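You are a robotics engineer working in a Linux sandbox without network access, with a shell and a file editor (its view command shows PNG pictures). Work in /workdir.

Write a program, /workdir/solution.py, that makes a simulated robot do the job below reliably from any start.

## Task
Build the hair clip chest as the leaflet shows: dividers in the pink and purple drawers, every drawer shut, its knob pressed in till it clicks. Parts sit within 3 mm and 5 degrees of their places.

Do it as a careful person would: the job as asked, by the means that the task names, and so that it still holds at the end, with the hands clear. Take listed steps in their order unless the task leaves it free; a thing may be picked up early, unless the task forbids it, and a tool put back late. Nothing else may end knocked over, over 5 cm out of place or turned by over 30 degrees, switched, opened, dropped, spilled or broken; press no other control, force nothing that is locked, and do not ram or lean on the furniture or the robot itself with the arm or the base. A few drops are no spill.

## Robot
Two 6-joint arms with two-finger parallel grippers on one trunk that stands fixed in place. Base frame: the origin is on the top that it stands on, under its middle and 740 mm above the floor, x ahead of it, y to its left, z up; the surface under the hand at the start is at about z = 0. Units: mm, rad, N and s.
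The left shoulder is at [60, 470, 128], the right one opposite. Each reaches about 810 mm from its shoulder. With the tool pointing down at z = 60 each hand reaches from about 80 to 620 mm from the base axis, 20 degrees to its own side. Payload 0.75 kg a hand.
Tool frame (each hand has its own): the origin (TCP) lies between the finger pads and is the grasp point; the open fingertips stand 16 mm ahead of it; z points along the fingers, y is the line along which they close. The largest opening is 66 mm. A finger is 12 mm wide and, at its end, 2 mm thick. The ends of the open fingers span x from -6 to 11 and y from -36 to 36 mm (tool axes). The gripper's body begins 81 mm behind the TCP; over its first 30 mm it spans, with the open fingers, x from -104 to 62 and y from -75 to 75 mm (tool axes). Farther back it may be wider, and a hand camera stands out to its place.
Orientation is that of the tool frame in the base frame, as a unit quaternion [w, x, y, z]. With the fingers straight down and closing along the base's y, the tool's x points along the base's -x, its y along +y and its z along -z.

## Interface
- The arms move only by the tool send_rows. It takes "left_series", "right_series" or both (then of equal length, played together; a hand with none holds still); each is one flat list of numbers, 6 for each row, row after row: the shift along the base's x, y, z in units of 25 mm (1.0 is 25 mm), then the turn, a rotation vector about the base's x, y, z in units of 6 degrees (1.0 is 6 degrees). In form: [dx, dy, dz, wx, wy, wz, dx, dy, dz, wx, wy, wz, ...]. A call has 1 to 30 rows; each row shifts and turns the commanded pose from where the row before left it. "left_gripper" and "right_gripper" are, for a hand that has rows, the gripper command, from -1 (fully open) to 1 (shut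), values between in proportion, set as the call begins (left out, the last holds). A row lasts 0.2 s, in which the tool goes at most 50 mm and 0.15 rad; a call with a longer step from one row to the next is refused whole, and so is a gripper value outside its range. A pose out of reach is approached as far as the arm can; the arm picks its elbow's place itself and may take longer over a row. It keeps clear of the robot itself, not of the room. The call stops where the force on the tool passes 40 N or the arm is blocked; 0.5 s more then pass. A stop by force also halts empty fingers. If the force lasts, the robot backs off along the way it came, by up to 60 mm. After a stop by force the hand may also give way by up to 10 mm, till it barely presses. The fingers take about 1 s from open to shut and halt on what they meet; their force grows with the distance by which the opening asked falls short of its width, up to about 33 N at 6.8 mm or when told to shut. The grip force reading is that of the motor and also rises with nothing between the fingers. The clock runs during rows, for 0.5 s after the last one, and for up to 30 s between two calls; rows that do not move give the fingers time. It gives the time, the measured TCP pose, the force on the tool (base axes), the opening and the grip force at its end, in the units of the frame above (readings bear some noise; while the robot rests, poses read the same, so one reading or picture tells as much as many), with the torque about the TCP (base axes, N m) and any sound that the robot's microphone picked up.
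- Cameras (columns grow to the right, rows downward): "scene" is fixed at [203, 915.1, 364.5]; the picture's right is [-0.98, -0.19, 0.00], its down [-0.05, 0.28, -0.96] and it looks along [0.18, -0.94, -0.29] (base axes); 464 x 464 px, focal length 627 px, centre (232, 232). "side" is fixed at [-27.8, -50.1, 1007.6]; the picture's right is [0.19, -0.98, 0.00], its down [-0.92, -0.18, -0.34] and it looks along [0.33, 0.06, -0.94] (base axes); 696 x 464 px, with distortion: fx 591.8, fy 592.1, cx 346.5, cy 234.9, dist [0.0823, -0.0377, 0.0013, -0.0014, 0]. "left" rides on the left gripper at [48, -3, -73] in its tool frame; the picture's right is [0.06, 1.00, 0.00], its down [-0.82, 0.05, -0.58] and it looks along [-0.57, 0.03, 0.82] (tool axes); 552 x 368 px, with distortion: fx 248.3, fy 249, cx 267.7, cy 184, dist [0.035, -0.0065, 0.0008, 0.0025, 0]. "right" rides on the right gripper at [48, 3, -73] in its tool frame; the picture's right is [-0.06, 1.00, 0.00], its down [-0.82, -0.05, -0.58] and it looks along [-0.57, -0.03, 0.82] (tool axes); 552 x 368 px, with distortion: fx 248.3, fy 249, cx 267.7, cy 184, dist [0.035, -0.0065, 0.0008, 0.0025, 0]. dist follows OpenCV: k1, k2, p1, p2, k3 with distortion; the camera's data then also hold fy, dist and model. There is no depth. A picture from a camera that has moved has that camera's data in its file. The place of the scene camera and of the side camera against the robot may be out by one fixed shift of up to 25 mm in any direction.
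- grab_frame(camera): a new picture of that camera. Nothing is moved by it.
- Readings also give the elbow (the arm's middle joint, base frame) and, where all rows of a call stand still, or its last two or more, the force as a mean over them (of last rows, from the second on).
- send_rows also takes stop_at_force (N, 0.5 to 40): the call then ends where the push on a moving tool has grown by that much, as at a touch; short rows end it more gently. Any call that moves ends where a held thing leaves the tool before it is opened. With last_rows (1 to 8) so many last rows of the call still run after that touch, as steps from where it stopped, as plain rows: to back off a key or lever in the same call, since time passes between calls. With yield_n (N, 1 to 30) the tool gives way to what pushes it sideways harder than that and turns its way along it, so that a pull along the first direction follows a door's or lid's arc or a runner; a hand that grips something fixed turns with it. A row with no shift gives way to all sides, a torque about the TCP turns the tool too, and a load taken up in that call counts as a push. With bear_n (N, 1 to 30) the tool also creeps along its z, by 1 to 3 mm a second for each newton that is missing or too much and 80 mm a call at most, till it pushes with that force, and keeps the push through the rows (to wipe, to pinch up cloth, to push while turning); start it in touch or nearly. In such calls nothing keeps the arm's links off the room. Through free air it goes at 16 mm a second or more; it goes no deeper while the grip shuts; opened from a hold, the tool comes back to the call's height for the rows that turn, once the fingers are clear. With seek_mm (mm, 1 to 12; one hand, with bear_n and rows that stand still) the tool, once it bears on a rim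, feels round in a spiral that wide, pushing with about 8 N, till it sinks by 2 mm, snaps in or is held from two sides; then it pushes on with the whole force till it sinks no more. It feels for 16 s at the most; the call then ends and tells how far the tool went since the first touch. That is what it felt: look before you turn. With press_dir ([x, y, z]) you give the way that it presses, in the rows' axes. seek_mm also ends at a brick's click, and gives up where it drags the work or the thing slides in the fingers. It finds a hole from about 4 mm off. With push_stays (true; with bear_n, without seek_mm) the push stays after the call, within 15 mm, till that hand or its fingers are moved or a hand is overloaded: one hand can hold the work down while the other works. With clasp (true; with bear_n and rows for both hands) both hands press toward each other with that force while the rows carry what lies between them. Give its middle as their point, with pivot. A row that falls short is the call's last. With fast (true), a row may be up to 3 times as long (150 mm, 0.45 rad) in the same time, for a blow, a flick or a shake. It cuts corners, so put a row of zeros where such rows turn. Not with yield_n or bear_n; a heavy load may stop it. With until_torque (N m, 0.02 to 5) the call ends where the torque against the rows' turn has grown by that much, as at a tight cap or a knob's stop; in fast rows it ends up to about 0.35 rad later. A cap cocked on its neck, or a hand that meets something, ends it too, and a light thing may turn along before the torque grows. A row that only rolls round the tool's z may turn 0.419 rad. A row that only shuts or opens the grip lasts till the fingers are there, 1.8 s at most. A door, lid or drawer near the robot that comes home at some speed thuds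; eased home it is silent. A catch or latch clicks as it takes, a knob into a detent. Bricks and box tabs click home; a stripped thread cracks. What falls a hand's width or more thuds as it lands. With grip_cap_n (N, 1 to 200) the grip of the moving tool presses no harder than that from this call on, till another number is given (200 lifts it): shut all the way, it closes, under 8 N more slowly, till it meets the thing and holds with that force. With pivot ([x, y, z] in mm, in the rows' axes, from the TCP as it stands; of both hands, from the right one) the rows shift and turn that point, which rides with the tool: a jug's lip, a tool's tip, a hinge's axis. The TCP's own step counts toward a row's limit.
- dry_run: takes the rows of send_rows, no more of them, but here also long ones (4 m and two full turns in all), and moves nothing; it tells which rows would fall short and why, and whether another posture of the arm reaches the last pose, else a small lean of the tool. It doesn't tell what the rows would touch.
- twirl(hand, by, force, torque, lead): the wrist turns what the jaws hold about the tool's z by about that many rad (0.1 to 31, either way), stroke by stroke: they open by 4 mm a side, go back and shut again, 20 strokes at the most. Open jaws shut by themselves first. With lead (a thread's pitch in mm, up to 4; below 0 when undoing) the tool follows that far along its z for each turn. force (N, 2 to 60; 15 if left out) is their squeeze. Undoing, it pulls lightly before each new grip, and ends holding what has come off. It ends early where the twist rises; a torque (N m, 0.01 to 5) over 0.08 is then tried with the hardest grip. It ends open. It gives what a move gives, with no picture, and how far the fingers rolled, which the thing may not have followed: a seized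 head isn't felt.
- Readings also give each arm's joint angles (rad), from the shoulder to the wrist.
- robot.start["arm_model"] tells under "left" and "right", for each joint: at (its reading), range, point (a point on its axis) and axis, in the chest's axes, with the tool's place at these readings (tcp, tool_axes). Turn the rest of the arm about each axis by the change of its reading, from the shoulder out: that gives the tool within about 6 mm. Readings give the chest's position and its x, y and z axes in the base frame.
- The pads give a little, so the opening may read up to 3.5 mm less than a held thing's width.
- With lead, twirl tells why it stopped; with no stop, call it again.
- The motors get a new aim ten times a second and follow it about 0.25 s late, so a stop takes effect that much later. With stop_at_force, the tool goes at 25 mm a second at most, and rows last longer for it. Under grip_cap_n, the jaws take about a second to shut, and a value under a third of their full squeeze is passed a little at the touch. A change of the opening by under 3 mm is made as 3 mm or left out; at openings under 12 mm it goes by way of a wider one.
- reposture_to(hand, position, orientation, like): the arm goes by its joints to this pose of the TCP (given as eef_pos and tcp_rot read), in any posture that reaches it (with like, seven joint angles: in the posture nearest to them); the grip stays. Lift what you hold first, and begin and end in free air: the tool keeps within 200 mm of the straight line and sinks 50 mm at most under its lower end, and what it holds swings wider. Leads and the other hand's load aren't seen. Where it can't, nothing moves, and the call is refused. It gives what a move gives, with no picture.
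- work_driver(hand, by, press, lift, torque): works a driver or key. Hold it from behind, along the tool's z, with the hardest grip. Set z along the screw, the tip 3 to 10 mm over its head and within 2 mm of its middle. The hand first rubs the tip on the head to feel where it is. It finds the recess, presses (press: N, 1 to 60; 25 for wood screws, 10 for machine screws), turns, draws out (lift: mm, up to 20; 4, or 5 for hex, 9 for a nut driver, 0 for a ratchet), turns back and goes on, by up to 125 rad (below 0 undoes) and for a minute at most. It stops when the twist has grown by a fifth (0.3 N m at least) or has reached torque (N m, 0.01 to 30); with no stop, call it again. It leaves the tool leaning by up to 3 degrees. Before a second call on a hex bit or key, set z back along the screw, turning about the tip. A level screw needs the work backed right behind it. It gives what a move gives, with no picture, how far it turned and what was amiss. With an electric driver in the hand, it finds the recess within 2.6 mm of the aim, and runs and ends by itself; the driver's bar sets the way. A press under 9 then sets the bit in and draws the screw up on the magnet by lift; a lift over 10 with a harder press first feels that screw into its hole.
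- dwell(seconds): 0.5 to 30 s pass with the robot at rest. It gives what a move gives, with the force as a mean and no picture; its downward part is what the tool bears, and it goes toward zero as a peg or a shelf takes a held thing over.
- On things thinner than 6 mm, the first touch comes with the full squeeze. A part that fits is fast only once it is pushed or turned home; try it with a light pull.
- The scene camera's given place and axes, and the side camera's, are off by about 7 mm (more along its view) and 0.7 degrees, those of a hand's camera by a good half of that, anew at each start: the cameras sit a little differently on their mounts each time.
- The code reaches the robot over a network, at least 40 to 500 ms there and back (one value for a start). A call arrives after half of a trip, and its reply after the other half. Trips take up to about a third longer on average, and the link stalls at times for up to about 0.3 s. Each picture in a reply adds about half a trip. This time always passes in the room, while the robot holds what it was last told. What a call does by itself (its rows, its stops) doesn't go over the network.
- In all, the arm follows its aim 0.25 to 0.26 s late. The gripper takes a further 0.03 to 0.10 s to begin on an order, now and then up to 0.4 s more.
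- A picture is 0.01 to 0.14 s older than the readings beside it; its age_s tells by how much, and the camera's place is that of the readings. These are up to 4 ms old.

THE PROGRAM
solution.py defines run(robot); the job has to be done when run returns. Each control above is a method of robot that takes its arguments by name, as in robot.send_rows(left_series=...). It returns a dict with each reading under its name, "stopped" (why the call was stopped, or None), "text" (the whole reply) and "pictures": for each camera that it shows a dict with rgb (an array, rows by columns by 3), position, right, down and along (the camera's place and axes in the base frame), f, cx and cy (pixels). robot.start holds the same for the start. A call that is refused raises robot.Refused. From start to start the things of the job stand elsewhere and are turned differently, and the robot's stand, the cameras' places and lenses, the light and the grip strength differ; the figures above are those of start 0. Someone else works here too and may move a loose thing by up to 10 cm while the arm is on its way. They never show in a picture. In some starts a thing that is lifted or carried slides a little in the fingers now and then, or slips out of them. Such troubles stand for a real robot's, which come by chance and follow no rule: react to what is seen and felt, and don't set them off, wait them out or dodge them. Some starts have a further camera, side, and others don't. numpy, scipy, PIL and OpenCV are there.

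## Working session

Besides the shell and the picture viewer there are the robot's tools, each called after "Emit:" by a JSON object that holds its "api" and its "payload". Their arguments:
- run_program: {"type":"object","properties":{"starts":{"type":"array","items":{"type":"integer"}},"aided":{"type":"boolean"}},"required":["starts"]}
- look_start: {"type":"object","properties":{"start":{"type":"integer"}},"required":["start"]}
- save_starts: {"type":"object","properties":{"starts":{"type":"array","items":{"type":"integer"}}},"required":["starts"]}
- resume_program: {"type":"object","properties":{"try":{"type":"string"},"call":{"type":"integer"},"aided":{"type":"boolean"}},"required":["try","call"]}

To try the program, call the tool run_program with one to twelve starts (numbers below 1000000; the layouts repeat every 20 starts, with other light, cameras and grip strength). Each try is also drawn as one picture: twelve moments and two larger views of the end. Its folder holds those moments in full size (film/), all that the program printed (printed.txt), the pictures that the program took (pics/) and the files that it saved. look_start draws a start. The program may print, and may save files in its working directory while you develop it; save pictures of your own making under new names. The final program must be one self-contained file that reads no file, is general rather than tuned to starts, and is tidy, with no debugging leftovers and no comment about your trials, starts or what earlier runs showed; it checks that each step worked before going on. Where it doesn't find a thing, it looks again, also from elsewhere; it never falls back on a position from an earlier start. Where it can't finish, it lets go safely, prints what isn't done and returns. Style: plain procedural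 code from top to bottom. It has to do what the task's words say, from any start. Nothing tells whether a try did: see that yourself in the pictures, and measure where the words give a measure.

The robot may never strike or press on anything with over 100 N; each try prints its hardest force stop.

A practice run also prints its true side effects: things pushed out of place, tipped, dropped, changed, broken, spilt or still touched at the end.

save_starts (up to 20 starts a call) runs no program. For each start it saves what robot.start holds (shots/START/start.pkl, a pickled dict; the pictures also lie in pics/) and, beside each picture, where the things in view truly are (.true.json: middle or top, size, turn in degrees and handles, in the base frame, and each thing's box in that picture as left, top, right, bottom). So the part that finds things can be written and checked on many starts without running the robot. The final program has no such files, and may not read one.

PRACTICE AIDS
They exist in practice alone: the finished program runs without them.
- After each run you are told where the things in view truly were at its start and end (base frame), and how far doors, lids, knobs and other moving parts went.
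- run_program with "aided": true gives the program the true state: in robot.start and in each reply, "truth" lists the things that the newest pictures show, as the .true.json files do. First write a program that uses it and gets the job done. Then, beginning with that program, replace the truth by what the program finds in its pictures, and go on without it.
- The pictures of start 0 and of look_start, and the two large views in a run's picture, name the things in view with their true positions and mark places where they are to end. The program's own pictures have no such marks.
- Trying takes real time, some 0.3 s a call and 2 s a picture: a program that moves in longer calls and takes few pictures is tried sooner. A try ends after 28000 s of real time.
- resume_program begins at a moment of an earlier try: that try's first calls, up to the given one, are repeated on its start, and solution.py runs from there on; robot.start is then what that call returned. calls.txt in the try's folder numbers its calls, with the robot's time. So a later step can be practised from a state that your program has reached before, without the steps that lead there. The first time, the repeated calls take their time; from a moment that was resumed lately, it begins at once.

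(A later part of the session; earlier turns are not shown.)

```bash
cd /workdir; sed -n 480,1160p solution.py
```

```text
        shapes[kind] = dict(boxes=boxes, edges=E, low=boxes[:, 0::2].min(0), high=boxes[:, 1::2].max(0))
    return shapes[kind]


# ---------------------------------------------------------------- pictures

# The finger's outline in tool axes, with y counted outward from the middle of its pad.
FINGER_LINES = np.array([[(13.35, 14.8, -13.9), (7.57, 2.83, 14.3)], [(8.48, 0.14, 16.0), (-2.0, -0.16, 15.4)],
                         [(-2.9, 0.11, 14.6), (-21.26, 5.19, -36.1)]])
FINGER_HULLS = [[(8.5, 0, 16), (7.6, 2.8, 16), (-2.4, 0, 16), (19.7, 28, -45), (-30, 7.5, -60), (-30, 40, -60)],
                [(25.2, 5, -45), (25.2, 70, -45), (-30, 7.5, -60), (-30, 70, -60)]]
TABLE_CHROMA, GREY_CHROMA = np.array([0.32, 0.03]), np.array([0.06, 0.0])
LINE_ERROR = 0.1


def project(view, points):
    """Pixels of points given in the camera's axes."""
    z = np.maximum(points[..., 2], 1.0)
    x, y = points[..., 0] / z, points[..., 1] / z
    k1, k2, p1, p2, k3 = view["dist"]
    r = np.minimum(x * x + y * y, 3.0)
    g = 1 + r * (k1 + r * (k2 + r * k3))
    return np.stack([view["f"] * (x * g + 2 * p1 * x * y + p2 * (r + 2 * x * x)) + view["cx"] - 0.5,
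                     view["fy"] * (y * g + p1 * (r + 2 * y * y) + 2 * p2 * x * y) + view["cy"] - 0.5], -1)


def rays(view, pixels):
    K = np.array([[view["f"], 0, view["cx"] - 0.5], [0, view["fy"], view["cy"] - 0.5], [0, 0, 1]])
    flat = cv2.undistortPoints(np.array(pixels, float).reshape(-1, 1, 2), K, np.array(view["dist"], float)).reshape(-1, 2)
    return np.c_[flat, np.ones(len(flat))]


def pixel_jacobian(view, T, points):
    """Pixels of a part's points, and how they move with small steps of the part."""
    pixels = project(view, carry(T, points))
    steps = np.diag([1e-2] * 3 + [1e-4] * 3)
    return pixels, np.stack([(project(view, carry(nudge(T, s), points)) - pixels) / s.sum() for s in steps], -1)


def sample(image, pixels, how=cv2.INTER_LINEAR):
    grid = pixels.reshape(len(pixels), -1, 2).astype(np.float32)
    return cv2.remap(image, grid, None, how, borderMode=cv2.BORDER_REPLICATE).reshape(pixels.shape[:-1] + image.shape[2:])


def blur(image, sigma):
    return cv2.GaussianBlur(image.astype(np.float32), (0, 0), sigma)


def chroma(rgb):
    L = np.log(blur(rgb, 1.0) + 6)
    return np.dstack([L[..., 0] - L[..., 2], L[..., 1] - (L[..., 0] + L[..., 2]) / 2])


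def balance_colours(hand, view):
    """Finds the camera's colour cast from the two commonest bright colours: neutral grey and the warmer table."""
    c, light = blur(chroma(view["rgb"]), 2.0), blur(view["rgb"].mean(2), 1.0)
    bright = light > 0.6 * np.percentile(light, 90)

    def like(colour, warmth):
        return bright & (np.abs(c - colour - (warmth, 0)) < (0.07, 0.12)).all(2)

    warmth = max(np.arange(-0.3, 0.35, 0.02), key=lambda u: like(TABLE_CHROMA, u).mean() * like(GREY_CHROMA, u).mean())
    table = like(TABLE_CHROMA, warmth)
    arms[hand]["cast"] = np.median(c[table], axis=0) - TABLE_CHROMA
    arms[hand]["light"] = float(np.median(light[table]))


def colour_mask(view, colour):
    """How much each pixel looks like the colour, from 0 to 1."""
    if colour not in view:
        u, v = np.moveaxis(view["chroma"], 2, 0)
        light = blur(view["rgb"].mean(2), 0.7) / arms[view["hand"]]["light"]
        ridge = cv2.morphologyEx(light, cv2.MORPH_TOPHAT, np.ones((11, 11), np.uint8))
        margins = dict(ridge=[(0.3 - np.abs(u - 0.03)) / 0.06, (0.12 - np.abs(v)) / 0.05, (light - 0.72) / 0.15,
                              (ridge - 0.25) / 0.15],
                       wood=[(u - 0.5) / 0.12, (v + 0.08) / 0.05, (0.2 * u + 0.05 - v) / 0.05],
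                       brass=[(u - 0.62) / 0.12, (v - 0.2 * u + 0.02) / 0.03],
                       purple=[(-0.16 - v) / 0.08, (0.06 - u) / 0.1], pink=[(-0.13 - v) / 0.08, (u - 0.12) / 0.1],
                       green=[(v - 0.16) / 0.08, (0.25 - u) / 0.1],
                       white=[(0.2 - np.abs(u - 0.03)) / 0.06, (0.1 - np.abs(v)) / 0.05, (light - 0.66) / 0.12])[colour]
        view[colour] = (np.clip(0.5 + np.min(margins, axis=0), 0, 1) * view["free"]).astype(np.float32)
    return view[colour]


def finger_points(points, width):
    """Points of one finger's outline for both fingers, in tool axes."""
    one = np.array(points, float) + (0, width / 2, 0)
    return one * (1, -1, 1), one


def make_view(hand, picture):
    arm = arms[hand]
    view = dict(picture, hand=hand, fy=picture.get("fy", picture["f"]), dist=picture.get("dist", [0.0] * 5))
    view["smooth"] = blur(view["rgb"], 0.7) * (110 / arm["light"])
    view["chroma"] = chroma(view["rgb"]) - arm["cast"]
    covered = np.zeros(view["rgb"].shape[:2], np.uint8)
    for hull in FINGER_HULLS:
        for points in finger_points(hull, arm["width"]):
            pixels = project(view, carry(inverse(arm["mount"]), points))
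            cv2.fillConvexPoly(covered, cv2.convexHull(pixels.round().astype(np.int32)), 1)
    view["free"] = cv2.dilate(covered, np.ones((7, 7), np.uint8)) == 0
    return view


def in_view(view, points):
    """Which points (camera's axes) show in the picture, clear of the fingers."""
    pixels = project(view, points)
    height, width = view["free"].shape
    good = (points[..., 2] > 15) & (pixels > 3).all(-1) & (pixels < (width - 4, height - 4)).all(-1)
    at = np.where(good[..., None], pixels, 0).astype(int)
    return good & view["free"][at[..., 1], at[..., 0]]


def edge_offsets(image, pixels, normals, reach):
    """Along each normal: the offsets tried, where the change peaks (finely), and the change there."""
    offsets = np.arange(-reach - 1, reach + 1.01, 0.5)
    across = pixels[:, None] + normals[:, None] * offsets[:, None]
    side = normals[:, None, ::-1] * (1, -1)
    profile = sum(sample(image, across + side * s, cv2.INTER_CUBIC) for s in (-1.2, 0, 1.2)) / 3
    change = np.linalg.norm(profile[:, 2:] - profile[:, :-2], axis=2)
    before, here, after = change[:, :-2], change[:, 1:-1], change[:, 2:]
    peaks = (here >= after) & (here > before)
    fine = offsets[2:-2] + 0.25 * peaks * (before - after) / np.minimum(before - 2 * here + after, -1e-6)
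    return fine, here * peaks


def find_mount(hand, picture, reply):
    """Where the camera sits on the hand, from the outline of the open fingers. Returns its covariance."""
    arm = arms[hand]
    axes = np.array([picture["right"], picture["down"], picture["along"]]).T
    nominal = inverse(read_pose(reply, hand)) @ pose(picture["position"], turn_of(axes))
    arm["mount"] = nominal
    view = make_view(hand, picture)
    along = np.concatenate([[a + (b - a) * f for f in np.linspace(*span)]
                            for (a, b), span in zip(FINGER_LINES, ((0.03, 0.97, 20), (0.2, 0.8, 6), (0.03, 0.97, 20)))])
    ahead = along + 0.3 * np.repeat(unit(FINGER_LINES[:, 1] - FINGER_LINES[:, 0]), (20, 6, 20), axis=0)
    points, further = np.vstack(finger_points(along, arm["width"])), np.vstack(finger_points(ahead, arm["width"]))
    seen = carry(inverse(nominal), points)
    tangents = unit(project(view, carry(inverse(nominal), further)) - project(view, seen))
    outward = tangents[:, ::-1] * (-1, 1) * np.sign(points[:, 1:2])
    light = np.log(blur(view["rgb"].max(2), 2.0) + 30)
    grid = np.stack(np.meshgrid(np.arange(-9, 10), np.arange(-9, 10), np.arange(-18, 19, 1.5)), -1).reshape(-1, 3)
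    pixels = project(view, seen - grid[:, None])
    contrast = np.minimum(sample(light, pixels + 3 * outward) - sample(light, pixels - 3 * outward), 0.5).mean(1)
    mount = nudge(nominal, np.r_[grid[contrast.argmax()], 0, 0, 0])
    prior = np.diag(1 / np.array([5, 5, 7, 0.006, 0.006, 0.006]) ** 2)
    for reach in (5, 4, 3, 2, 2, 2):
        pixels, J = pixel_jacobian(view, np.eye(4), carry(inverse(mount), points))
        fine, change = edge_offsets(view["smooth"], pixels, outward, reach)
        dark = 1 / (sample(light, pixels[:, None] + outward[:, None] * (fine[..., None] - 2.5)) - 2.5) ** 4
        best = (change * dark).argmax(1)[:, None]
        miss, strength = np.take_along_axis(fine, best, 1)[:, 0], np.take_along_axis(change, best, 1)[:, 0]
        A = -np.einsum("ni,nij->nj", outward, J)
        weight = np.minimum(strength / 20, 1) / (1 + (miss / (0.25 * reach)) ** 2)
        information = A.T @ (A * weight[:, None]) + prior
        mount = nudge(mount, np.linalg.solve(information, A.T @ (weight * miss) + prior @ step_to(mount, nominal)))
    arm["mount"] = mount
    return np.linalg.inv(information) + np.diag([0.3, 0.3, 0.6, 0.001, 0.001, 0.001]) ** 2


# ---------------------------------------------------------------- fitting a part to a picture

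def skims_knob(eye, E):
    """Which edge samples of a knob lie on its silhouette: a ray just outside them misses the knob."""
    ray, normal = unit(E[:, :3] - eye), E[:, 3:6] + E[:, 6:9]
    outside = E[:, :3] + 0.3 * unit(normal - ray * (normal * ray).sum(1, keepdims=True))
    along = outside[:, None] + ray[:, None] * np.arange(-22, 22, 0.5)[:, None]
    return (np.hypot(along[..., 0], along[..., 1]) > np.interp(along[..., 2], *np.transpose(KNOB_PROFILE))).all(1)


def outline(view, kind, T, blockers):
    """The edge samples that show of a part at T in the camera's axes; blockers are other parts there.

    A wooden face counts only where a strip of it, two pixels wide, shows along the edge.
    """
    eye, E, wooden = inverse(T)[:3, 3], shape(kind)["edges"], COLOUR[kind] == "wood"
    facing = np.stack([(unit(eye - E[:, :3]) * E[:, k:k + 3]).sum(1) for k in (3, 6)], 1)
    keep = facing.prod(1) < 0 if kind == "knob" else facing.max(1) > 0.05
    keep &= in_view(view, carry(T, E[:, :3]))
    keep[keep] = skims_knob(eye, E[keep]) if kind == "knob" else ~hidden(shape(kind)["boxes"], eye, E[keep, :3])
    for other, place in blockers:
        into, boxes = inverse(place) @ T, shape(other)["boxes"]
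        p, m, n = E[keep, :3], E[keep, 3:6], E[keep, 6:9]
        gone = hidden(boxes, inverse(place)[:3, 3], carry(into, p))
        if COLOUR[other] == COLOUR[kind]:
            gone |= inside(boxes, carry(into, p + 1.6 * m - n)) | inside(boxes, carry(into, p + 1.6 * n - m))
        elif kind in DRAWERS:
            gone |= inside(boxes, carry(into, p + (0, 1.5, 4)))
        elif wooden and other in DRAWERS:
            gone |= inside(boxes, carry(into, p + (0, 3, 2))) & (np.maximum(m, n)[:, 2] > 0.5)
        keep[keep] = ~gone
    E, facing = E[keep], facing[keep]
    if wooden:
        width = 2 * np.linalg.norm(eye - E[:, :3], axis=1, keepdims=True) / view["f"] / facing.clip(0.05)
        for k, (face, other_face) in enumerate(((E[:, 3:6], E[:, 6:9]), (E[:, 6:9], E[:, 3:6]))):
            strip = E[:, :3] - other_face * width[:, k:k + 1]
            shows = inside(shape(kind)["boxes"], strip - 0.3 * face)
            for other, place in blockers:
                shows &= ~hidden(shape(other)["boxes"], inverse(place)[:3, 3], carry(inverse(place) @ T, strip))
            facing[~shows, k] = np.minimum(facing[~shows, k], 0)
        E, facing = E[facing.max(1) > 0.05], facing[facing.max(1) > 0.05]
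    onto_face = -np.where(facing[:, :1] > facing[:, 1:], E[:, 6:9], E[:, 3:6])
    pixels, J = pixel_jacobian(view, T, E[:, :3])
    tangents = project(view, carry(T, E[:, :3] + 0.1 * unit(np.cross(E[:, 3:6], E[:, 6:9])))) - pixels
    normals = unit(tangents[:, ::-1] * (-1, 1))
    normals *= np.where((np.einsum("nij,nj->ni", J[..., :3], onto_face) * normals).sum(1) > 0, -1, 1)[:, None]
    # A drawer is brighter on top than on its shaded inner faces; lit says on which side of the edge the top lies.
    inner = (kind in DRAWERS) & (np.abs(E[:, :2]) < (26, 45)).all(1) & (E[:, 5] + E[:, 8] > 0.5)
    lit = inner * np.where(onto_face[:, 2] < -0.5, -1, 1)
    return dict(points=E[:, :3], pixels=pixels, normals=normals, J=J, rim=facing.min(1) < 0, line=E[:, 10].astype(int),
                lit=lit, size=np.minimum(np.linalg.norm(tangents, axis=1) * 10 * E[:, 9] / 6, 1),
                tinted=(E[:, 2] > PLINTH + 0.1) | (kind != "base"))


def edge_maps(view, sigma):
    """For each of eight directions, how near each pixel is to an edge across that direction."""
    if "edges" not in view:
        gx, gy = cv2.Sobel(view["smooth"], -1, 1, 0) / 8, cv2.Sobel(view["smooth"], -1, 0, 1) / 8
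        xx, xy, yy = (gx * gx).sum(2), (gx * gy).sum(2), (gy * gy).sum(2)
        across = [np.sqrt(np.abs(xx * c * c + 2 * xy * c * s + yy * s * s))
                  for c, s in ((np.cos(a), np.sin(a)) for a in np.arange(8) * np.pi / 8)]
        view["edges"] = [np.where(view["free"], np.clip((across[k] - 1.3 * across[(k + 4) % 8] - 0.6) / 4, 0, 1), 0.15)
                         for k in range(8)]
    if ("edges", sigma) not in view:
        view["edges", sigma] = np.vstack([blur(image, sigma) for image in view["edges"]])
    return view["edges", sigma]


def search(view, kind, T, spread, blockers):
    """Narrows a wide guess (T, with covariance spread) down by rounds of random tries."""
    rng = np.random.default_rng(0)
    height, width = view["free"].shape
    tint = np.where(view["free"], colour_mask(view, COLOUR[kind]), 0.5)
    for _ in range(9):
        edge = outline(view, kind, T, blockers)
        if len(edge["points"]) < 12:
            break
        some = rng.permutation(len(edge["points"]))[:140]
        pixels, normals, J, rim, tinted, lit = (edge[key][some]
                                                for key in ("pixels", "normals", "J", "rim", "tinted", "lit"))
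        scatter = np.sqrt(np.einsum("nij,jk,nik->", J, spread, J) / len(J) / 2)
        if scatter < 0.8:
            break
        sigma = 1.0 if scatter < 3 else 2.0 if scatter < 8 else 4.0
        tries = rng.standard_normal((1500, 6)) @ np.linalg.cholesky(spread).T
        at = np.clip(pixels + np.einsum("nij,kj->kni", J, tries), 0, (width - 1, height - 1))
        layer = np.round(np.arctan2(normals[:, 1], normals[:, 0]) / np.pi * 8) % 8 * height
        score = sample(edge_maps(view, sigma), at + np.c_[0 * layer, layer]).mean(1) * (1 + sigma / 2)
        soft = blur(tint, sigma)
        score += (sample(soft, at - normals * sigma) * tinted).mean(1)
        score -= (sample(soft, at + normals * (1 + 1.5 * sigma)) * rim * tinted).mean(1) * 0.7
        if lit.any():
            grey = blur(view["smooth"].mean(2), sigma)
            score += (np.tanh((sample(grey, at - normals * sigma) - sample(grey, at + normals * sigma)) / 8) * lit).mean(1)
        best = tries[np.argsort(-score)[:25]]
        T, spread = nudge(T, best[:8].mean(0)), np.cov(best.T) + 0.1 * spread
    return T


def refine(view, kind, T, guess, spread, blockers):
    """Draws the part's edges onto those of the picture. Returns the fit, or None if too little shows."""
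    tint, prior = colour_mask(view, COLOUR[kind]), np.linalg.inv(spread)
    image, inset = (60 * np.minimum(view["chroma"][..., :1], 0.85), 3) if kind == "knob" else (view["smooth"], 1.5)
    for reach in (3, 2.5, 2, 1.5, 1.5):
        edge = outline(view, kind, T, blockers)
< truncated lines 266-359 >
...ere(carrier) @ place, spread)
    P, A = belief["P"], adjoint(inverse(place))
    own, other = (slice(parts[n]["slot"], parts[n]["slot"] + 6) for n in (name, carrier))
    P[own] = A @ P[other]
    P[:, own] = P[:, other] @ A.T
    P[own, own] += spread
    parts[name].update(built=True, carrier=carrier)


def respin(name, side):
    """Counts a symmetric part as turned to another of its like sides."""
    part, P, A = parts[name], belief["P"], adjoint(inverse(side))
    own = slice(part["slot"], part["slot"] + 6)
    P[own] = A @ P[own]
    P[:, own] = P[:, own] @ A.T
    part["pose"] = part["pose"] @ side


def where(name):
    part = parts[name]
    return tool(part["hand"]) @ part["pose"] if part["hand"] else part["pose"]


def camera(hand):
    return tool(hand) @ arms[hand]["mount"]


def arm_rows(hand, T, with_mount):
    """How the filter's numbers move a frame at T that rides on the hand, in that frame's axes."""
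    arm = arms[hand]
    at, J = jacobian(hand, true_joints(hand))
    J = adjoint(inverse(T) @ at) @ J
    G = np.zeros((6, len(belief["P"])))
    G[:, arm["slot"]:arm["slot"] + 18] = np.c_[J, J * weight_torque(hand, arm["q"]), J]
    if with_mount:
        G[:, arm["slot"] + 18:arm["slot"] + 24] = adjoint(inverse(T) @ at @ arm["mount"])
    return G


def expect(hand, name):
    """The part's pose in the camera's axes, and how the filter's numbers move it."""
    part, T = parts[name], where(name)
    G = -arm_rows(hand, T, True)
    G[:, part["slot"]:part["slot"] + 6] = np.eye(6)
    if part["hand"]:
        G += arm_rows(part["hand"], T, False)
    return inverse(camera(hand)) @ T, G


def absorb(hand, name, fit):
    """Corrects the filter by a fit of the part in the hand's picture."""
    P, A = belief["P"], fit["rows"]
    noise = np.eye(6) + A @ sigmas(0.08, 0.06) @ A.T
    done = np.zeros(len(P))
    for _ in range(3):
        T, G = expect(hand, name)
        H = A @ G
        gain = np.linalg.solve(H @ P @ H.T + noise, H @ P).T
        step = gain @ (fit["miss"] - A @ step_to(fit["pose"], T) + H @ done) - done
        done += step
        for arm in arms.values():
            own = step[arm["slot"]:arm["slot"] + 24]
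            arm.update(offset=arm["offset"] + own[:6], flex=arm["flex"] + own[6:12], local=arm["local"] + own[12:18],
                       mount=nudge(arm["mount"], own[18:]))
        for part in parts.values():
            part["pose"] = nudge(part["pose"], step[part["slot"]:part["slot"] + 6])
    P -= gain @ H @ P
    belief["P"] = (P + P.T) / 2


def surprise(hand, name, fit, extra=0):
    """The squared distance, in standard deviations, between a fit and what the filter expected."""
    T, G = expect(hand, name)
    A = fit["rows"]
    miss = fit["miss"] - A @ step_to(fit["pose"], T)
    return miss @ np.linalg.solve(np.eye(6) + A @ (G @ belief["P"] @ G.T + sigmas(0.12, 0.1) + extra) @ A.T, miss)


def age_arms():
    """Forgets the local joint errors as the arms move on."""
    P = belief["P"]
    for hand, arm in arms.items():
        own, kept = slice(arm["slot"] + 12, arm["slot"] + 18), local_share(hand, arm["q"])
        P[own] *= kept
        P[:, own] *= kept
        P[own, own] += np.eye(6) * (1 - kept ** 2) * LOCAL_ERROR ** 2
        arm.update(local=arm["local"] * kept, looked=arm["q"])


def look(robot, hand):
    picture = robot.grab_frame(camera=hand)["pictures"][hand]
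    age_arms()
    return make_view(hand, picture)


def blockers_of(hand, name, T):
    """The other known parts that may hide a part at T from the hand's camera, in the camera's axes."""
    to_camera = inverse(camera(hand))
    found = [("rack", T)] if parts[name]["racked"] else []
    for other, part in parts.items():
        if other != name and not part["lost"]:
            place = to_camera @ where(other)
            share = np.clip(place[:3, 3] @ T[:3, 3] / (T[:3, 3] @ T[:3, 3]), 0, 1)
            if norm(place[:3, 3] - share * T[:3, 3]) < 160:
                found.append((part["kind"], place))
    return found


def measure(view, name, extra=0):
    """Fits a known part where the filter expects it, give or take extra. Returns the fit, or None."""
    hand = view["hand"]
    T, G = expect(hand, name)
    spread = 2 * G @ belief["P"] @ G.T + sigmas(0.3, 0.3) + extra
    return fit_part(view, parts[name]["kind"], T, spread, blockers_of(hand, name, T))


def upright(T, spread):
    """A spread given in the base's axes, in those of T."""
    A = np.kron(np.eye(2), T[:3, :3].T)
    return A @ spread @ A.T


def play(name, slack):
    """The spread of a part that has moved by about slack: between the pads, in its seat or on the table."""
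    part = parts[name]
    if part["hand"]:
        A = adjoint(inverse(part["pose"]) @ pose(PAD))
        return A @ sigmas(np.array([0.6, 0.1, 0.6]) * slack, np.array([0.6, 2.0, 0.3]) * slack) @ A.T
    if part["built"] and COLOUR[part["kind"]] != "wood":
        return sigmas(slack * (Y if part["kind"] in DRAWERS else Z), 0)
    return upright(where(name), sigmas(slack * (X + Y), 0.6 * slack * Z))


def moves_with(name):
    """The part and those that go along when it moves."""
    whole = parts[name]["built"] and COLOUR[parts[name]["kind"]] == "wood"
    return [name] + [other for other, part in parts.items()
                     if other != name and part["built"] and (whole or part["carrier"] == name)]


def sight(view, name, slacks=(0, 3, 9)):
    """Measures a part and corrects the filter, allowing that it moved if it must have. Tells whether it showed."""
    hand, part = view["hand"], parts[name]
    slides = part["built"] and part["kind"] in DRAWERS
    own = sigmas(0.35, 0.3) + play(name, 10 * slides)
    best, merit = None, GOOD_FIT[part["kind"]] - 0.08 * part["built"]
    for slack in slacks:
        fit = measure(view, name, play(name, slack))
        shows = fit and fit["support"] > (3 if part["kind"] == "knob" else 8)
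        if shows and surprise(hand, name, fit, own + play(name, slack + 1)) < 30:
            doubt = (0.2 if part["built"] else 0.12) * (surprise(hand, name, fit, own) > 30)
            if fit["quality"] - doubt > merit:
                best, merit = fit, fit["quality"] - doubt
        if merit > GOOD_FIT[part["kind"]] + 0.1 and (slack or not slides):
            break
    if best and surprise(hand, name, best) > 22:
        loosen([name], sigmas(0.35, 0.3))
        slack = next((slack for slack in (0.5, 1, 2, 4, 8) if surprise(hand, name, best, play(name, slack)) < 15), 16)
        loosen(moves_with(name), play(name, 2 * slack))
    if best:
        absorb(hand, name, best)
    return best is not None


# ---------------------------------------------------------------- finding parts

def known():
    return [name for name, part in parts.items() if not part["lost"] and not part["hand"]]


def loose(kind):
    return [name for name in known() if parts[name]["kind"] == kind and not parts[name]["built"]]


def lost(kind):
    return [name for name, part in parts.items() if part["kind"] == kind and part["lost"]]


def lose(name):
    """Counts a part as lost, and keeps in mind where it was last."""
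    strays[parts[name]["kind"]] = where(name)[:3, 3] * (X + Y)
    put(name, where(name), sigmas(3, 3))
    parts[name].update(lost=True, built=False, carrier=None)


def suspect(kind):
    """Has drawers, tiers or the top looked for also askew, and drawers tipped over, from now on."""
    if kind in (*DRAWERS, "tier", "top"):
        maybe_tipped.add(kind)


def bounds(kind, T):
    """The least and the greatest corner of the box round a part at T."""
    form = shape(kind)
    middle, half = carry(T, (form["low"] + form["high"]) / 2), np.abs(T[:3, :3]) @ (form["high"] - form["low"]) / 2
    return middle - half, middle + half


def taken(eye, point):
    """Whether a known part stands at the point, or a part of the chest hides it from the eye."""
    for name in known():
        form, into = shape(parts[name]["kind"]), inverse(where(name))
        box, p = np.c_[form["low"] - 5, form["high"] + 5].reshape(1, 6), carry(into, [point])
        if inside(box, p)[0] or (parts[name]["built"] and hidden(box, carry(into, eye), p)[0]):
            return True
    return False


def guesses(view, kind, rest, count):
    """Poses, from the rest pose shifted and turned on the table, where the picture has the part's colour and outline."""
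    rng = np.random.default_rng(0)
    tint = colour_mask(view, "ridge" if kind == "divider" else COLOUR[kind])
    rows, columns = np.nonzero(tint > 0.7)
    if len(rows) < 12:
        return []
    low, high = bounds("tier", shift(z=PLINTH) @ rest) if kind == "base" else bounds(kind, rest)
    high[2] -= dict(base=0, top=28).get(kind, 0)
    level_seen = high[2] if kind == "divider" else (low[2] + high[2]) / 2
    eye, some = camera(view["hand"]), rng.integers(len(rows), size=15000)
    d = rays(view, np.c_[columns[some], rows[some]]) @ eye[:3, :3].T
    spots = eye[:3, 3] + d * ((level_seen - eye[2, 3]) / np.minimum(d[:, 2], -1e-3))[:, None]
    spots = spots[(spots[:, 0] > 70) & (spots[:, 0] < 545) & (np.abs(spots[:, 1]) < 600)]
    if not len(spots):
        return []
    yaws = rng.uniform(0, np.pi, len(spots))
    ring = np.array([(x, y) for x in (-1, -0.5, 0, 0.5, 1) for y in (-1, -0.5, 0, 0.5, 1) if max(abs(x), abs(y)) == 1])
    soft = blur(np.where(view["free"], tint, 0.4), 1.0 if kind in ("divider", "knob") else 2.0)

    def tint_at(flat, z):
        x = spots[:, :1] + np.outer(np.cos(yaws), flat[:, 0]) - np.outer(np.sin(yaws), flat[:, 1])
        y = spots[:, 1:2] + np.outer(np.sin(yaws), flat[:, 0]) + np.outer(np.cos(yaws), flat[:, 1])
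        points = carry(inverse(eye), np.stack([x, y, 0 * x + z], -1))
        return np.where(in_view(view, points), sample(soft, project(view, points)), 0.4)

    half = (high - low)[:2] / 2
    within, around = ring * np.maximum(half - 4, 0), ring * (half + 6)
    score = (tint_at(within, high[2]) + tint_at(within, level_seen)).mean(1) / 2
    outside = np.minimum(tint_at(around, high[2]), tint_at(around, low[2]))
    score -= outside.max(1) if kind == "divider" else outside.mean(1)
    if kind == "knob":
        flips = range(0, 360, 30 if rest[2, 2] < 0.9 else 360)
    else:
        flips = (0,) if kind in ("top", "divider") else (0, 180)
    found = []
    while len(found) < count * len(flips) and score.max() > 0.25:
        k = score.argmax()
        if not taken(eye[:3, 3], spots[k] - 2 * Z):
            centred = shift(*-(low + high)[:2] / 2, -level_seen) @ rest
            found += [pose(spots[k]) @ spin(Z, np.degrees(yaws[k]) + flip) @ centred for flip in flips]
        close = np.linalg.norm(spots - spots[k], axis=1) < max(14, 0.6 * half.min())
        score[close & ((np.abs(np.sin(yaws - yaws[k])) < 0.5) | (kind == "knob"))] = -1
    return found


def merit_of(fit):
    """The edges that a fit explains, less those that it misses."""
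    return fit["support"] * (1 - 0.8 * (1 / fit["quality"] - 1)) if fit and fit["quality"] > 0.1 else -np.inf


def try_guess(view, name, T):
    """Fits a lost part near the guess T, which holds in the picture but leaves the distance and the tilt open."""
    put(name, T, np.zeros((6, 6)))
    parts[name].update(lost=True, racked=parts[name]["kind"] in ("divider", "knob") and T[2, 2] > 0.9)
    seen, G = expect(view["hand"], name)
    doubt = np.diag(upright(inverse(T), G @ belief["P"] @ G.T))
    ray = np.r_[(T[:3, 3] - camera(view["hand"])[:3, 3]), 0, 0, 0]
    spread = sigmas(np.array([3, 3, 1]), np.array([0, 0, 8])) + np.diag(np.r_[0, 0, 0, doubt[3:5] + 2e-5, 0])
    spread += np.outer(ray, ray) * (doubt[2] + 4) / ray[2] ** 2 + ASKEW * (parts[name]["kind"] in maybe_tipped)
    return fit_part(view, parts[name]["kind"], seen, upright(T, spread), blockers_of(view["hand"], name, seen))


def second_guesses(view, name, T):
    """Where a first fit from the guess T has the part, set back on its rest along the line of sight; also front to back."""
    fit, eye = try_guess(view, name, T), camera(view["hand"])
    if not fit or fit["quality"] < 0.45:
        return []
    if parts[name]["kind"] in ("divider", "knob"):
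        return [T]
    seen = eye @ fit["pose"]
    ray = seen[:3, 3] - eye[:3, 3]
    middle = eye[:3, 3] + ray * (T[2, 3] - eye[2, 3]) / ray[2]
    T = pose(middle) @ spin(Z, heading(seen @ inverse(T))) @ pose(turn=turn_of(T))
    return [T] if parts[name]["kind"] == "top" else [T, T @ spin(Z, 180)]


def discover(view, kinds):
    """Enters the lost parts of these kinds, which share a colour, that the picture shows well."""
    hand, tries = view["hand"], []
    for kind in kinds:
        missing = lost(kind)
        for rest in RESTS[kind] + TIPPED_RESTS * (kind in DRAWERS and kind in maybe_tipped) if missing else []:
            first = guesses(view, kind, rest, len(missing) + 2 + 2 * (kind in ("base", "top", "divider")))
            for T in [T for guess in first for T in second_guesses(view, missing[0], guess)]:
                fit = try_guess(view, missing[0], T)
                whole = fit and in_view(view, carry(fit["pose"], shape(kind)["edges"][:, :3])).mean() > 0.7
                if whole and fit["quality"] > (0.78 if kind == "divider" else 0.62):
                    tries.append((merit_of(fit), kind, T, fit, parts[missing[0]]["racked"]))
    for merit, kind, T, fit, racked in sorted(tries, key=lambda entry: -entry[0]):
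        middle = np.mean(bounds(kind, camera(hand) @ fit["pose"]), axis=0)
        if lost(kind) and merit > 2 and not taken(camera(hand)[:3, 3], np.r_[middle[:2], min(middle[2], 30)]):
            name = lost(kind)[0]
            height = 0.5 if kind == "base" else 3 if parts["base"]["built"] and not racked else 1.5
            spread = sigmas(np.array([40, 40, height]), np.array([0.2, 0.2, 30])) + ASKEW * (kind in maybe_tipped)
            put(name, T, upright(T, spread))
            # While the arms are still being measured, a very clear drawer overrules what was found before.
            if kind in DRAWERS and fit["quality"] > 0.85 and not parts["base"]["built"] and surprise(hand, name, fit) > 30:
                distrust(hand, 0.03)
            parts[name].update(racked=racked, lost=surprise(hand, name, fit) > 30)
            if not parts[name]["lost"]:
                absorb(hand, name, fit)


def share_in_view(view, name):
    return in_view(view, carry(expect(view["hand"], name)[0], shape(parts[name]["kind"])["edges"][:, :3])).mean()


def take_stock(view):
    """Measures the known large parts that a picture shows clearly, the best first, and looks in it for the lost parts."""
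    fits = {name: measure(view, name) for name in known() if parts[name]["kind"] not in ("divider", "knob")
            and not parts[name]["built"] and share_in_view(view, name) > 0.7}
    for name in sorted(filter(fits.get, fits), key=lambda name: -fits[name]["quality"]):
        fit = measure(view, name)
        if fit and fit["quality"] > 0.8 and surprise(view["hand"], name, fit) < 22:
```

```bash
cd /workdir; sed -n 1160,1625p solution.py
```

```text
        if fit and fit["quality"] > 0.8 and surprise(view["hand"], name, fit) < 22:
            absorb(view["hand"], name, fit)
    for kinds in (["purple"], ["green"], ["pink"], ["base", "tier", "top"], ["divider"], ["knob"]):
        discover(view, kinds)


# ---------------------------------------------------------------- moving among the parts

PARK = dict(left=shift(250, 300, 230) @ DOWN, right=shift(270, -300, 230) @ DOWN)
BODY = np.array([(x, y, z) for x in np.linspace(-104, 62, 8) for y in np.linspace(-75, 75, 7) for z in (-81, -110)]
                + [(x, y, -62) for x in (30, 64) for y in (-21, 0, 21)]
                + [(x, y, z) for x in (-35, 35) for y in (-35, 35) for z in (-140, -170, -200)])


def other_hand(hand):
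    return "left" if hand == "right" else "right"


def held(hand):
    return next((name for name, part in parts.items() if part["hand"] == hand), None)


def clashes(points, margin, but=None):
    """Whether any of the points comes within the margin of a known part."""
    for name in known():
        form, p = shape(parts[name]["kind"]), carry(inverse(where(name)), points)
        if name != but and ((p > form["low"] - margin) & (p < form["high"] + margin)).all(1).any():
            return True
    return False


def cramped(T, name):
    """Whether the gripper's body at T is behind the robot, or near the table, the wall, the pole or another part."""
    points = carry(T, BODY)
    near_room = (points < (-20, WALL_Y + 10, 13)).any(1)
    near_pole = np.linalg.norm(points[:, :2], axis=1) < np.where(points[:, 2] < 120, 66, 25)
    return near_room.any() or near_pole.any() or clashes(points, np.array([12, 12, 4]), name)


def stop_leaning(robot, hand):
    """Takes the hand off the chest if it holds that down."""
    arm = arms[hand]
    if arm["leaning"] is not None:
        push, arm["leaning"] = arm["leaning"], None
        bear(robot, hand, arm["q"], push, 0 * push)
        move(robot, hand, shift(z=35) @ tool(hand), pace=10)


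def travel(robot, hand, goal):
    """Rises till all is clear, crosses by the joints so that the wrist turns the way it can, and comes down to the goal."""
    stop_leaning(robot, hand)
    here, name = tool(hand), held(hand)
    points = np.vstack([BODY, *finger_points(FINGER_HULLS[0], arms[hand]["width"])]
                       + ([carry(parts[name]["pose"], shape(parts[name]["kind"])["edges"][::5, :3])] if name else []))
    for height in np.arange(min(here[2, 3], goal[2, 3]), 330, 15):
        up, over = (shift(z=max(0.0, height - T[2, 3])) @ T for T in (here, goal))
        rise, end = line(hand, true_joints(hand), [up], 15.0), solve(hand, over)
        if end is None:
            raise Trouble("a pose is out of reach")
        count = int(max(np.abs(end - rise[-1]).max() / 0.11, norm(over[:3, 3] - up[:3, 3]) / 28)) + 2
        across = []
        for f in (1 - np.cos(np.linspace(0, np.pi, count + 1)[1:])) / 4 + np.linspace(0, 0.5, count + 1)[1:]:
            between = rise[-1] + (end - rise[-1]) * f
            T = chain(hand, between)[0]
            raised = solve(hand, shift(z=max(0.0, height - T[2, 3])) @ T, between)
            across.append(off_wall(hand, between if raised is None else raised))
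        swept = np.vstack([carry(chain(hand, q)[0], points) for q in rise[-1:] + across])
        if swept[:, 2].min() > 45 and not clashes(swept, np.array([25, 25, 18])):
            break
    drive(robot, hand, [readings_for(hand, off_wall(hand, q)) for q in rise + across + line(hand, end, [goal], 15.0)])


def park(robot, hand):
    if norm(tool(hand)[:3, 3] - PARK[hand][:3, 3]) > 40:
        travel(robot, hand, PARK[hand])


def make_way(robot, hand, point):
    """Parks the other hand, unless that holds the chest down well away from the point."""
    other = other_hand(hand)
    if arms[other]["leaning"] is None or point[1] < tool(other)[1, 3] + 130:
        park(robot, other)


def grasps(point, turns, leans):
    """Tool poses in a part's axes with the pads at the point, each with a cost: the first lean is the best."""
    return [(shift(*point) @ spin(Z, turn) @ spin(Y, -lean) @ DOWN @ pose(-PAD), abs(lean - leans[0]) / 100)
            for turn in turns for lean in leans]


def easiest(hand, options, *places):
    """The grasp that strains the arm least with the part at and just above these places, and its cost."""
    costs = [cost + strain(hand, *[shift(z=rise) @ T @ G for T in places for rise in (0, 45)]) for G, cost in options]
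    return options[int(np.argmin(costs))][0], min(costs)


# ---------------------------------------------------------------- looking for parts

SURVEY_ROWS = (318, 200, 430)


def look_down(robot, hand, point, distance, leans=(0, 15, 30, 45)):
    """A picture from above with the point clear of the fingers, or None if the arm can't get there."""
    options = [(G @ shift(0.325 * distance - 17, 0, -distance), cost + 0.3 * (turn != 0)) for turn in (0, 40, -40, 80, -80)
               for G, cost in grasps((0, 0, 0), (turn,), leans)]
    costs = [np.inf if cramped(pose(point) @ G, None) else cost + strain(hand, pose(point) @ G) for G, cost in options]
    if min(costs) == np.inf:
        return None
    make_way(robot, hand, point)
    travel(robot, hand, pose(point) @ options[int(np.argmin(costs))][0])
    set_grip(robot, hand, 66)
    return look(robot, hand)


def survey(robot, rows, kind=None):
    """Looks the table over in rows, with each hand on its own side, till a part of the kind is found."""
    for hand in arms:
        park(robot, hand)
    for x in rows:
        for hand, lanes in (("left", (370, 215, 60)), ("right", (-60, -215, -370))):
            for y in lanes:
                view = look_down(robot, hand, (x, y, 0), 220, (-10, 5, 20, 35))
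                if view:
                    take_stock(view)
                if kind and loose(kind):
                    return


def look_for(robot, hand, kind, point, distance):
    """Looks at a point, with the other hand if need be. Returns the parts of the kind that it makes out afresh."""
    view = look_down(robot, hand, point, distance) or look_down(robot, other_hand(hand), point, distance)
    if not view:
        return []
    for name in loose(kind):
        parts[name]["lost"] = share_in_view(view, name) > 0.7 and not sight(view, name, (0,))
    others = loose(kind)
    discover(view, [kind])
    return [name for name in loose(kind) if name not in others]


def find(robot, hand, kind):
    """A loose part of the kind, freshly made out from close above. One that has strayed comes first."""
    for tries in range(6):
        seen = []
        if kind in strays:
            spot = strays.pop(kind)
            for ahead in (0, -90, 70):
                seen = seen or look_for(robot, hand, kind, spot + ahead * X, 240)
        if not loose(kind):
            survey(robot, SURVEY_ROWS, kind)
        if loose(kind):
            name = min(seen or loose(kind), key=lambda name: norm(where(name)[:2, 3] - (250, 0)))
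            spot = np.mean(bounds(kind, where(name)), axis=0)
            lose(name)
            seen = look_for(robot, hand, kind, spot, max(130, 2.1 * norm(shape(kind)["high"][:2])) * (1 + 0.1 * tries))
            if seen:
                del strays[kind]
                return min(seen, key=lambda other: norm(where(other)[:3, 3] - spot))
        elif tries:
            break
        suspect(kind)
    raise Trouble("no loose " + kind + " part is to be seen")


def sight_all(robot, hand, *names):
    """Takes a picture and measures the parts in it. Returns those that did not show."""
    view = look(robot, hand)
    return [name for name in names if not sight(view, name)]


def must_see(robot, hand, *names):
    """Measures the parts, if need be again from higher up. A loose one that does not show counts as lost."""
    unseen = sight_all(robot, hand, *names)
    if unseen:
        move(robot, hand, shift(z=15) @ tool(hand), pace=8)
        unseen = sight_all(robot, hand, *unseen)
    for name in unseen:
        if not parts[name]["built"] and not parts[name]["hand"]:
            lose(name)
            suspect(parts[name]["kind"])
        raise Trouble(name + " is not where it was")


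# ---------------------------------------------------------------- taking and placing

# Per kind: grasps, the width between the pads, and the opening on the way in.
GRIPS = dict(base=(grasps((0, 0, PLINTH + STOREY - 16), (90, -90), (0, 15, -15, 25, -25, 35, -35)), 6, 34),
             tier=(grasps((0, 0, STOREY - 14), (90,), (0, 10, 20, 30, 40)), 6, 30),
             top=(grasps((0, 0, 30), (180,), (-20, -30, -40)), 12, 30),
             divider=(grasps((0, 0, 25), (90,), (0, 10, 20, 30, 40)), 49, 62),
             knob=(grasps((0, 0, 16), (0,), (45, 52)), 15, 25),
             **dict.fromkeys(DRAWERS, (grasps((0, -34, 18), (90,), (0, 10, -10, 20)), 56, 66)))
# The like for shifting a knob that lies too awkwardly for those.
SPARE_KNOB_GRIP = (grasps((-1, 0, 14), (0,), (90, 70, 110, 52, 128)), 15, 25)
SIDE_STEPS = ((0, 0), (0, 0), (1, 0), (-1, 0), (0, 1), (0, -1), (1, 1), (-1, -1), (1, -1), (-1, 1),
              (2, 0), (-2, 0), (0, 2), (0, -2))


def grip_holds(hand):
    return -3.8 < arms[hand]["width"] - arms[hand]["gripped"] < 1.5


def choose_grasp(hands, name, options, *places):
    """The hand and the grasp that take a part to the places most easily, if need be by another of its like sides."""
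    kind, choices = parts[name]["kind"], [(np.inf, None, None, shift())]
    slant = 0.25 if kind == "knob" else 0.35
    for side in LIKE_SIDES.get(kind, [shift()]):
        T = where(name) @ side
        roomy = [(G, cost) for G, cost in options if abs((T @ G)[2, 1]) < slant and not cramped(T @ G, name)]
        turned = kind == "top" and abs(wrap(heading(T) - heading(places[0]))) > 90
        for hand in hands:
            reached = [(G, cost) for G, cost in roomy if solve(hand, T @ G @ shift(z=-65)) is not None]
            if reached:
                G, cost = easiest(hand, reached, T, *places)
                choices.append((cost + turned, hand, G, side))
    _, hand, G, side = min(choices, key=lambda choice: choice[0])
    respin(name, side)
    return hand, G


def take_hold(hand, name, G):
    """Enters a part as held: the pads centre it and square it, and leave the rest as it stood."""
    parts[name].update(origin=where(name), grasp=G, racked=False)
    G = nudge(G, step_to(G, inverse(where(name)) @ tool(hand)) * (1, 0, 1, 0, 1, 0))
    A = adjoint(G @ pose(PAD))
    put(name, inverse(G), A @ sigmas(np.array([1.0, 0.5, 1.0]), np.array([2.0, 2.0, 1.5])) @ A.T, hand=hand)


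def choose_rest(view, name):
    """Tells rests apart that look alike from above: a knob level or on its collar, a drawer facing this way or that."""
    T = where(name)
    if parts[name]["kind"] == "knob":
        middle, turns, margin = shift(z=14), [spin(unit(np.cross(Z, T[2, :3])), -25 if T[2, 2] > 0.2 else 25)], 1
    else:
        middle, turns, margin = shift(z=DRAWER_HEIGHT / 2), [spin(axis, 180) for axis in (X, Y, Z)], 6
    best, merit = shift(), merit_of(measure(view, name, play(name, 1))) + margin
    for side in [middle @ turn @ inverse(middle) for turn in turns]:
        respin(name, side)
        other = merit_of(measure(view, name, play(name, 1)))
        respin(name, inverse(side))
        if other > merit:
            best, merit = side, other
    respin(name, best)


def rake(robot, hand, goal):
    """Where a finger has landed on a rack, draws the knob between the open fingers sideways till both can sink.

    Returns how far they stay short of the grasp.
    """
    racks = np.mean([part["origin"][:3, 3] for part in parts.values()
                     if part["kind"] in ("divider", "knob") and "origin" in part], axis=0)
    away = 17 if (goal[:3, 3] - racks) @ goal[:3, 1] > 0 else -17
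    lightly = shift(z=tool(hand)[2, 3] - goal[2, 3] - 1)
    for aside in (goal @ shift(y=away), goal @ shift(y=-away)):
        press(robot, hand, goal, lightly @ goal, lightly @ aside, aside)
        goal, miss = aside, settle(robot, hand, aside, 1.2, PAD)
        if miss < 4:
            break
    return miss


def pick(robot, hand, name, G, width, opening):
    """Looks at the part twice on the way in, grips it, checks the grip and lifts it, unless it is the base."""
    make_way(robot, hand, where(name)[:3, 3])
    travel(robot, hand, where(name) @ G @ shift(z=-65))
    set_grip(robot, hand, 66)
    lying = parts[name]["kind"] == "knob" and not parts[name]["racked"]
    if lying:
        choose_rest(look(robot, hand), name)
    must_see(robot, hand, name)
    set_grip(robot, hand, opening)
    move(robot, hand, where(name) @ G @ shift(z=-26), pace=12)
    must_see(robot, hand, name)
    goal = where(name) @ G
    arms[hand].update(way_out=[goal @ shift(z=-40)], gripped=width)
    move(robot, hand, goal @ shift(z=-20), goal, pace=7)
    miss = settle(robot, hand, goal, 0.9, PAD)
    if miss > 4 and lying and goal[2, 2] < -0.9:
        miss = rake(robot, hand, goal)
    if miss > 4.5:
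        move(robot, hand, arms[hand]["way_out"].pop(), pace=8)
        raise Blocked("something is in the way of " + name)
    set_grip(robot, hand, 0)
    if not grip_holds(hand):
        set_grip(robot, hand, opening)
        raise Trouble("the grip on " + name + " failed")
    take_hold(hand, name, G)
    arms[hand]["way_out"] = []
    if name != "base":
        move(robot, hand, shift(z=25) @ tool(hand), pace=6)


def spare_place(kind):
    """A free place before the chest where a drawer can stand or a knob can lie."""
    rest = shift(z=7.5) @ spin(Y, -90) @ spin(Z, 180) if kind == "knob" else shift()
    places = [where("base") @ shift(x, -150) @ rest for x in (0, -50, 50)]
    return min(places, key=lambda place: clashes(place[None, :3, 3], 25))


def spare_drawer_grips():
    """Ways to take a drawer however it rests: by its front wall, across its width at either end, or across its height."""
    grips = [(G, 6, 26) for G, _ in grasps((0, -44, 27), (0, 180), (0, 20, -20))]
    for side in (1, -1):
        for way in (1, -1):
            leans = way * np.array((35, 45, 55, 0, 90, 125, 135, 145, 180))
            grips += [(G, 6, 26) for G, _ in grasps((8 * side, -44, 27), (90 - 90 * side * way,), leans[:3])]
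            grips += [(G, 56, 66) for G, _ in grasps((0, -34 * side, 17), (90 * side * way,), leans)]
        grips += [(spin(Y, 90 * side) @ G, 34, 56) for G, _ in grasps((-17 * side, -42, 14), (90, -90), (0, 25, -25))]
    return grips


def plan_regrasp(name):
    """The first of the few easy moves that bring a drawer upright to the spare place: its hand, grip and place."""
    spot = spare_place(parts[name]["kind"])
    rests = [shift()] + TIPPED_RESTS + [rest @ spin(Z, 180) for rest in TIPPED_RESTS[:2]]
    places = [spot @ spin(Z, turn) @ rest for rest in rests for turn in range(0, 360, 45)]
    ways = [(hand, grip) for hand in arms for grip in spare_drawer_grips()]
    costs = np.full((len(places) + 1, len(ways)), np.inf)
    for i, place in enumerate(places + [where(name)]):
        for k, (hand, (G, width, _)) in enumerate(ways):
            T = place @ G
            if T[2, 2] < -0.5 and abs(T[2, 1]) < 0.35 and not cramped(T, name):
                costs[i, k] = 1 + width / 100 + strain(hand, T, T @ shift(z=-65), shift(z=45) @ T)
    moves = costs[:, None] + costs[None, :-1]
    to_go = np.where(np.arange(len(places)) == 0, 0, np.inf)
    for _ in range(3):
        to_go = np.minimum(to_go, (moves[:-1].min(2) + to_go).min(1))
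    totals = moves[-1] + to_go[:, None]
    i, k = np.unravel_index(totals.argmin(), totals.shape)
    return (*ways[k], places[i]) if totals[i, k] < np.inf else (None, None, None)


def look_from_beside(robot, name):
    """Makes sure which way a tipped drawer faces."""
    T = where(name)
    middle, facing = carry(T, (0, 0, DRAWER_HEIGHT / 2)), T[:3, 1 if T[2, 2] < -0.7 else 2]
    aside = np.copysign(80, -facing[0] * facing[1]) * Y
    for point in (middle + aside, middle - aside):
        view = look_down(robot, "left" if middle[1] > 100 else "right", point, 200)
        if view and share_in_view(view, name) > 0.7:
            choose_rest(view, name)
            return


def shift_aside(robot, name):
    """Takes a drawer or a knob any way that it can be reached, and puts it down in the open."""
    hand = None
    if parts[name]["kind"] in DRAWERS:
        if where(name)[2, 2] < 0.7:
            look_from_beside(robot, name)
        hand, grip, place = plan_regrasp(name)
    elif parts[name]["kind"] == "knob":
        place = spare_place("knob")
        hand, G = choose_grasp(arms, name, SPARE_KNOB_GRIP[0], place)
        grip = (G, *SPARE_KNOB_GRIP[1:])
    if hand is None:
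        raise Trouble(name + " is out of reach")
    pick(robot, hand, name, *grip)
    parts[name]["origin"] = place
    set_down(robot, hand)


def fetch(robot, hand, kind, *places):
    """Finds a part of the kind that is to go to the places, picks it up and lifts it clear, unless the hand holds one."""
    options, width, opening = GRIPS[kind]
    for other in arms:
        if held(other) and (other != hand or not any((G == parts[held(hand)]["grasp"]).all() for G, _ in options)):
            set_down(robot, other)
    for _ in range(4):
        if held(hand):
            return held(hand)
        name = find(robot, hand, kind)
        G = choose_grasp([hand], name, options, *places)[1]
        try:
            if G is None:
                raise Blocked("there is no room for the hand at " + name)
            pick(robot, hand, name, G, width, opening)
        except Blocked:
            shift_aside(robot, name)
    if not held(hand):
        raise Trouble("no " + kind + " part can be taken")
    return held(hand)


def holding(name, place):
    """The tool pose that has the held part at the place."""
    return place @ inverse(parts[name]["pose"])


def offset(name, place, point=(0, 0, 0)):
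    """How far a point of the part is from where the place has it, in the place's axes."""
    return carry(inverse(place) @ where(name), point) - point


def line_up(robot, hand, name, mouth, way, side_step, point=(0, 0, 0)):
    """Brings the held part just before the mouth of its seat, or a step to the side of that.

    way is the direction that leads in, in the part's axes. Returns a function that gives the tool's pose with the
    part so many mm in.
    """
    aside = 0.7 * np.array(side_step) @ [axis for axis in (X, Y, Z) if abs(axis @ way) < 0.5]
    settle(robot, hand, holding(name, mouth @ pose(aside - 2.5 * way)), 0.45, carry(parts[name]["pose"], point))
    before, stand = tool(hand), offset(name, mouth, point)
    miss = stand - aside + 2.5 * way
    if norm(miss - way * max(0.0, miss @ way)) > 4.5:
        raise Trouble(name + " can't be lined up")
    return lambda depth: pose(mouth[:3, :3] @ (aside + depth * way - stand)) @ before


def work_in(robot, hand, name, at, way, watch, eye=None, point=(0, 0, 0), push=5.5, depth=2.2, force=0):
    """Pushes the held part into its seat, at least by the depth; at() is its pose at the mouth.

    Before each push the camera of the hand named eye measures the parts to watch.
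    """
    for side_step in SIDE_STEPS:
        sight_all(robot, eye or hand, *watch)
        along, load = line_up(robot, hand, name, at(), way, side_step, point), force * at()[:3, :3] @ way
        press(robot, hand, tool(hand), along(push))
        if force:
            bear(robot, hand, arms[hand]["q"], 0 * load, load)
        if offset(name, at(), point) @ way > depth:
            return
        if force:
            bear(robot, hand, arms[hand]["q"], load, 0 * load)
        press(robot, hand, tool(hand), along(-4), pace=3)
    raise Trouble(name + " does not go in")


def set_down(robot, hand):
    """Puts the held part down: a knob in the open, any other at its origin."""
    name = held(hand)
    place = spare_place("knob") if parts[name]["kind"] == "knob" else parts[name]["origin"]
    goal = place @ parts[name]["grasp"]
    goal[2, 3] += max(0.0, place[2, 3] - (goal @ parts[name]["pose"])[2, 3])
    make_way(robot, hand, place[:3, 3])
    travel(robot, hand, shift(z=30) @ goal)
    press(robot, hand, shift(z=30) @ goal, goal, pace=5)
    set_grip(robot, hand, min(66, arms[hand]["width"] + 18))
    put(name, place, sigmas(3, 3))
    lose(name)
    move(robot, hand, tool(hand) @ shift(z=-50), pace=10)


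def back_out(robot, hand):
    """Notes a dropped part, leaves the work the way the hand came, and makes sure of the arm's command."""
    arm, name = arms[hand], held(hand)
    way_out, arm["way_out"] = arm["way_out"], []
    if name:
        take_readings(robot.dwell(seconds=1))
    if name and not grip_holds(hand):
        lose(name)
        suspect(parts[name]["kind"])
    if arm["leaning"] is None:
        move(robot, hand, *way_out or [shift(z=15) @ tool(hand)], pace=8)
        take_command(robot, hand)


def recover(robot, afresh):
    """After trouble: backs both hands out, trusts the filter less, and puts held parts down to begin afresh."""
    for hand in arms:
        distrust(hand, 0.003)
    for action in (back_out, set_down) if afresh else (back_out,):
        for hand in arms:
            try:
                if action is back_out or (held(hand) and parts[held(hand)]["kind"] != "divider"):
```

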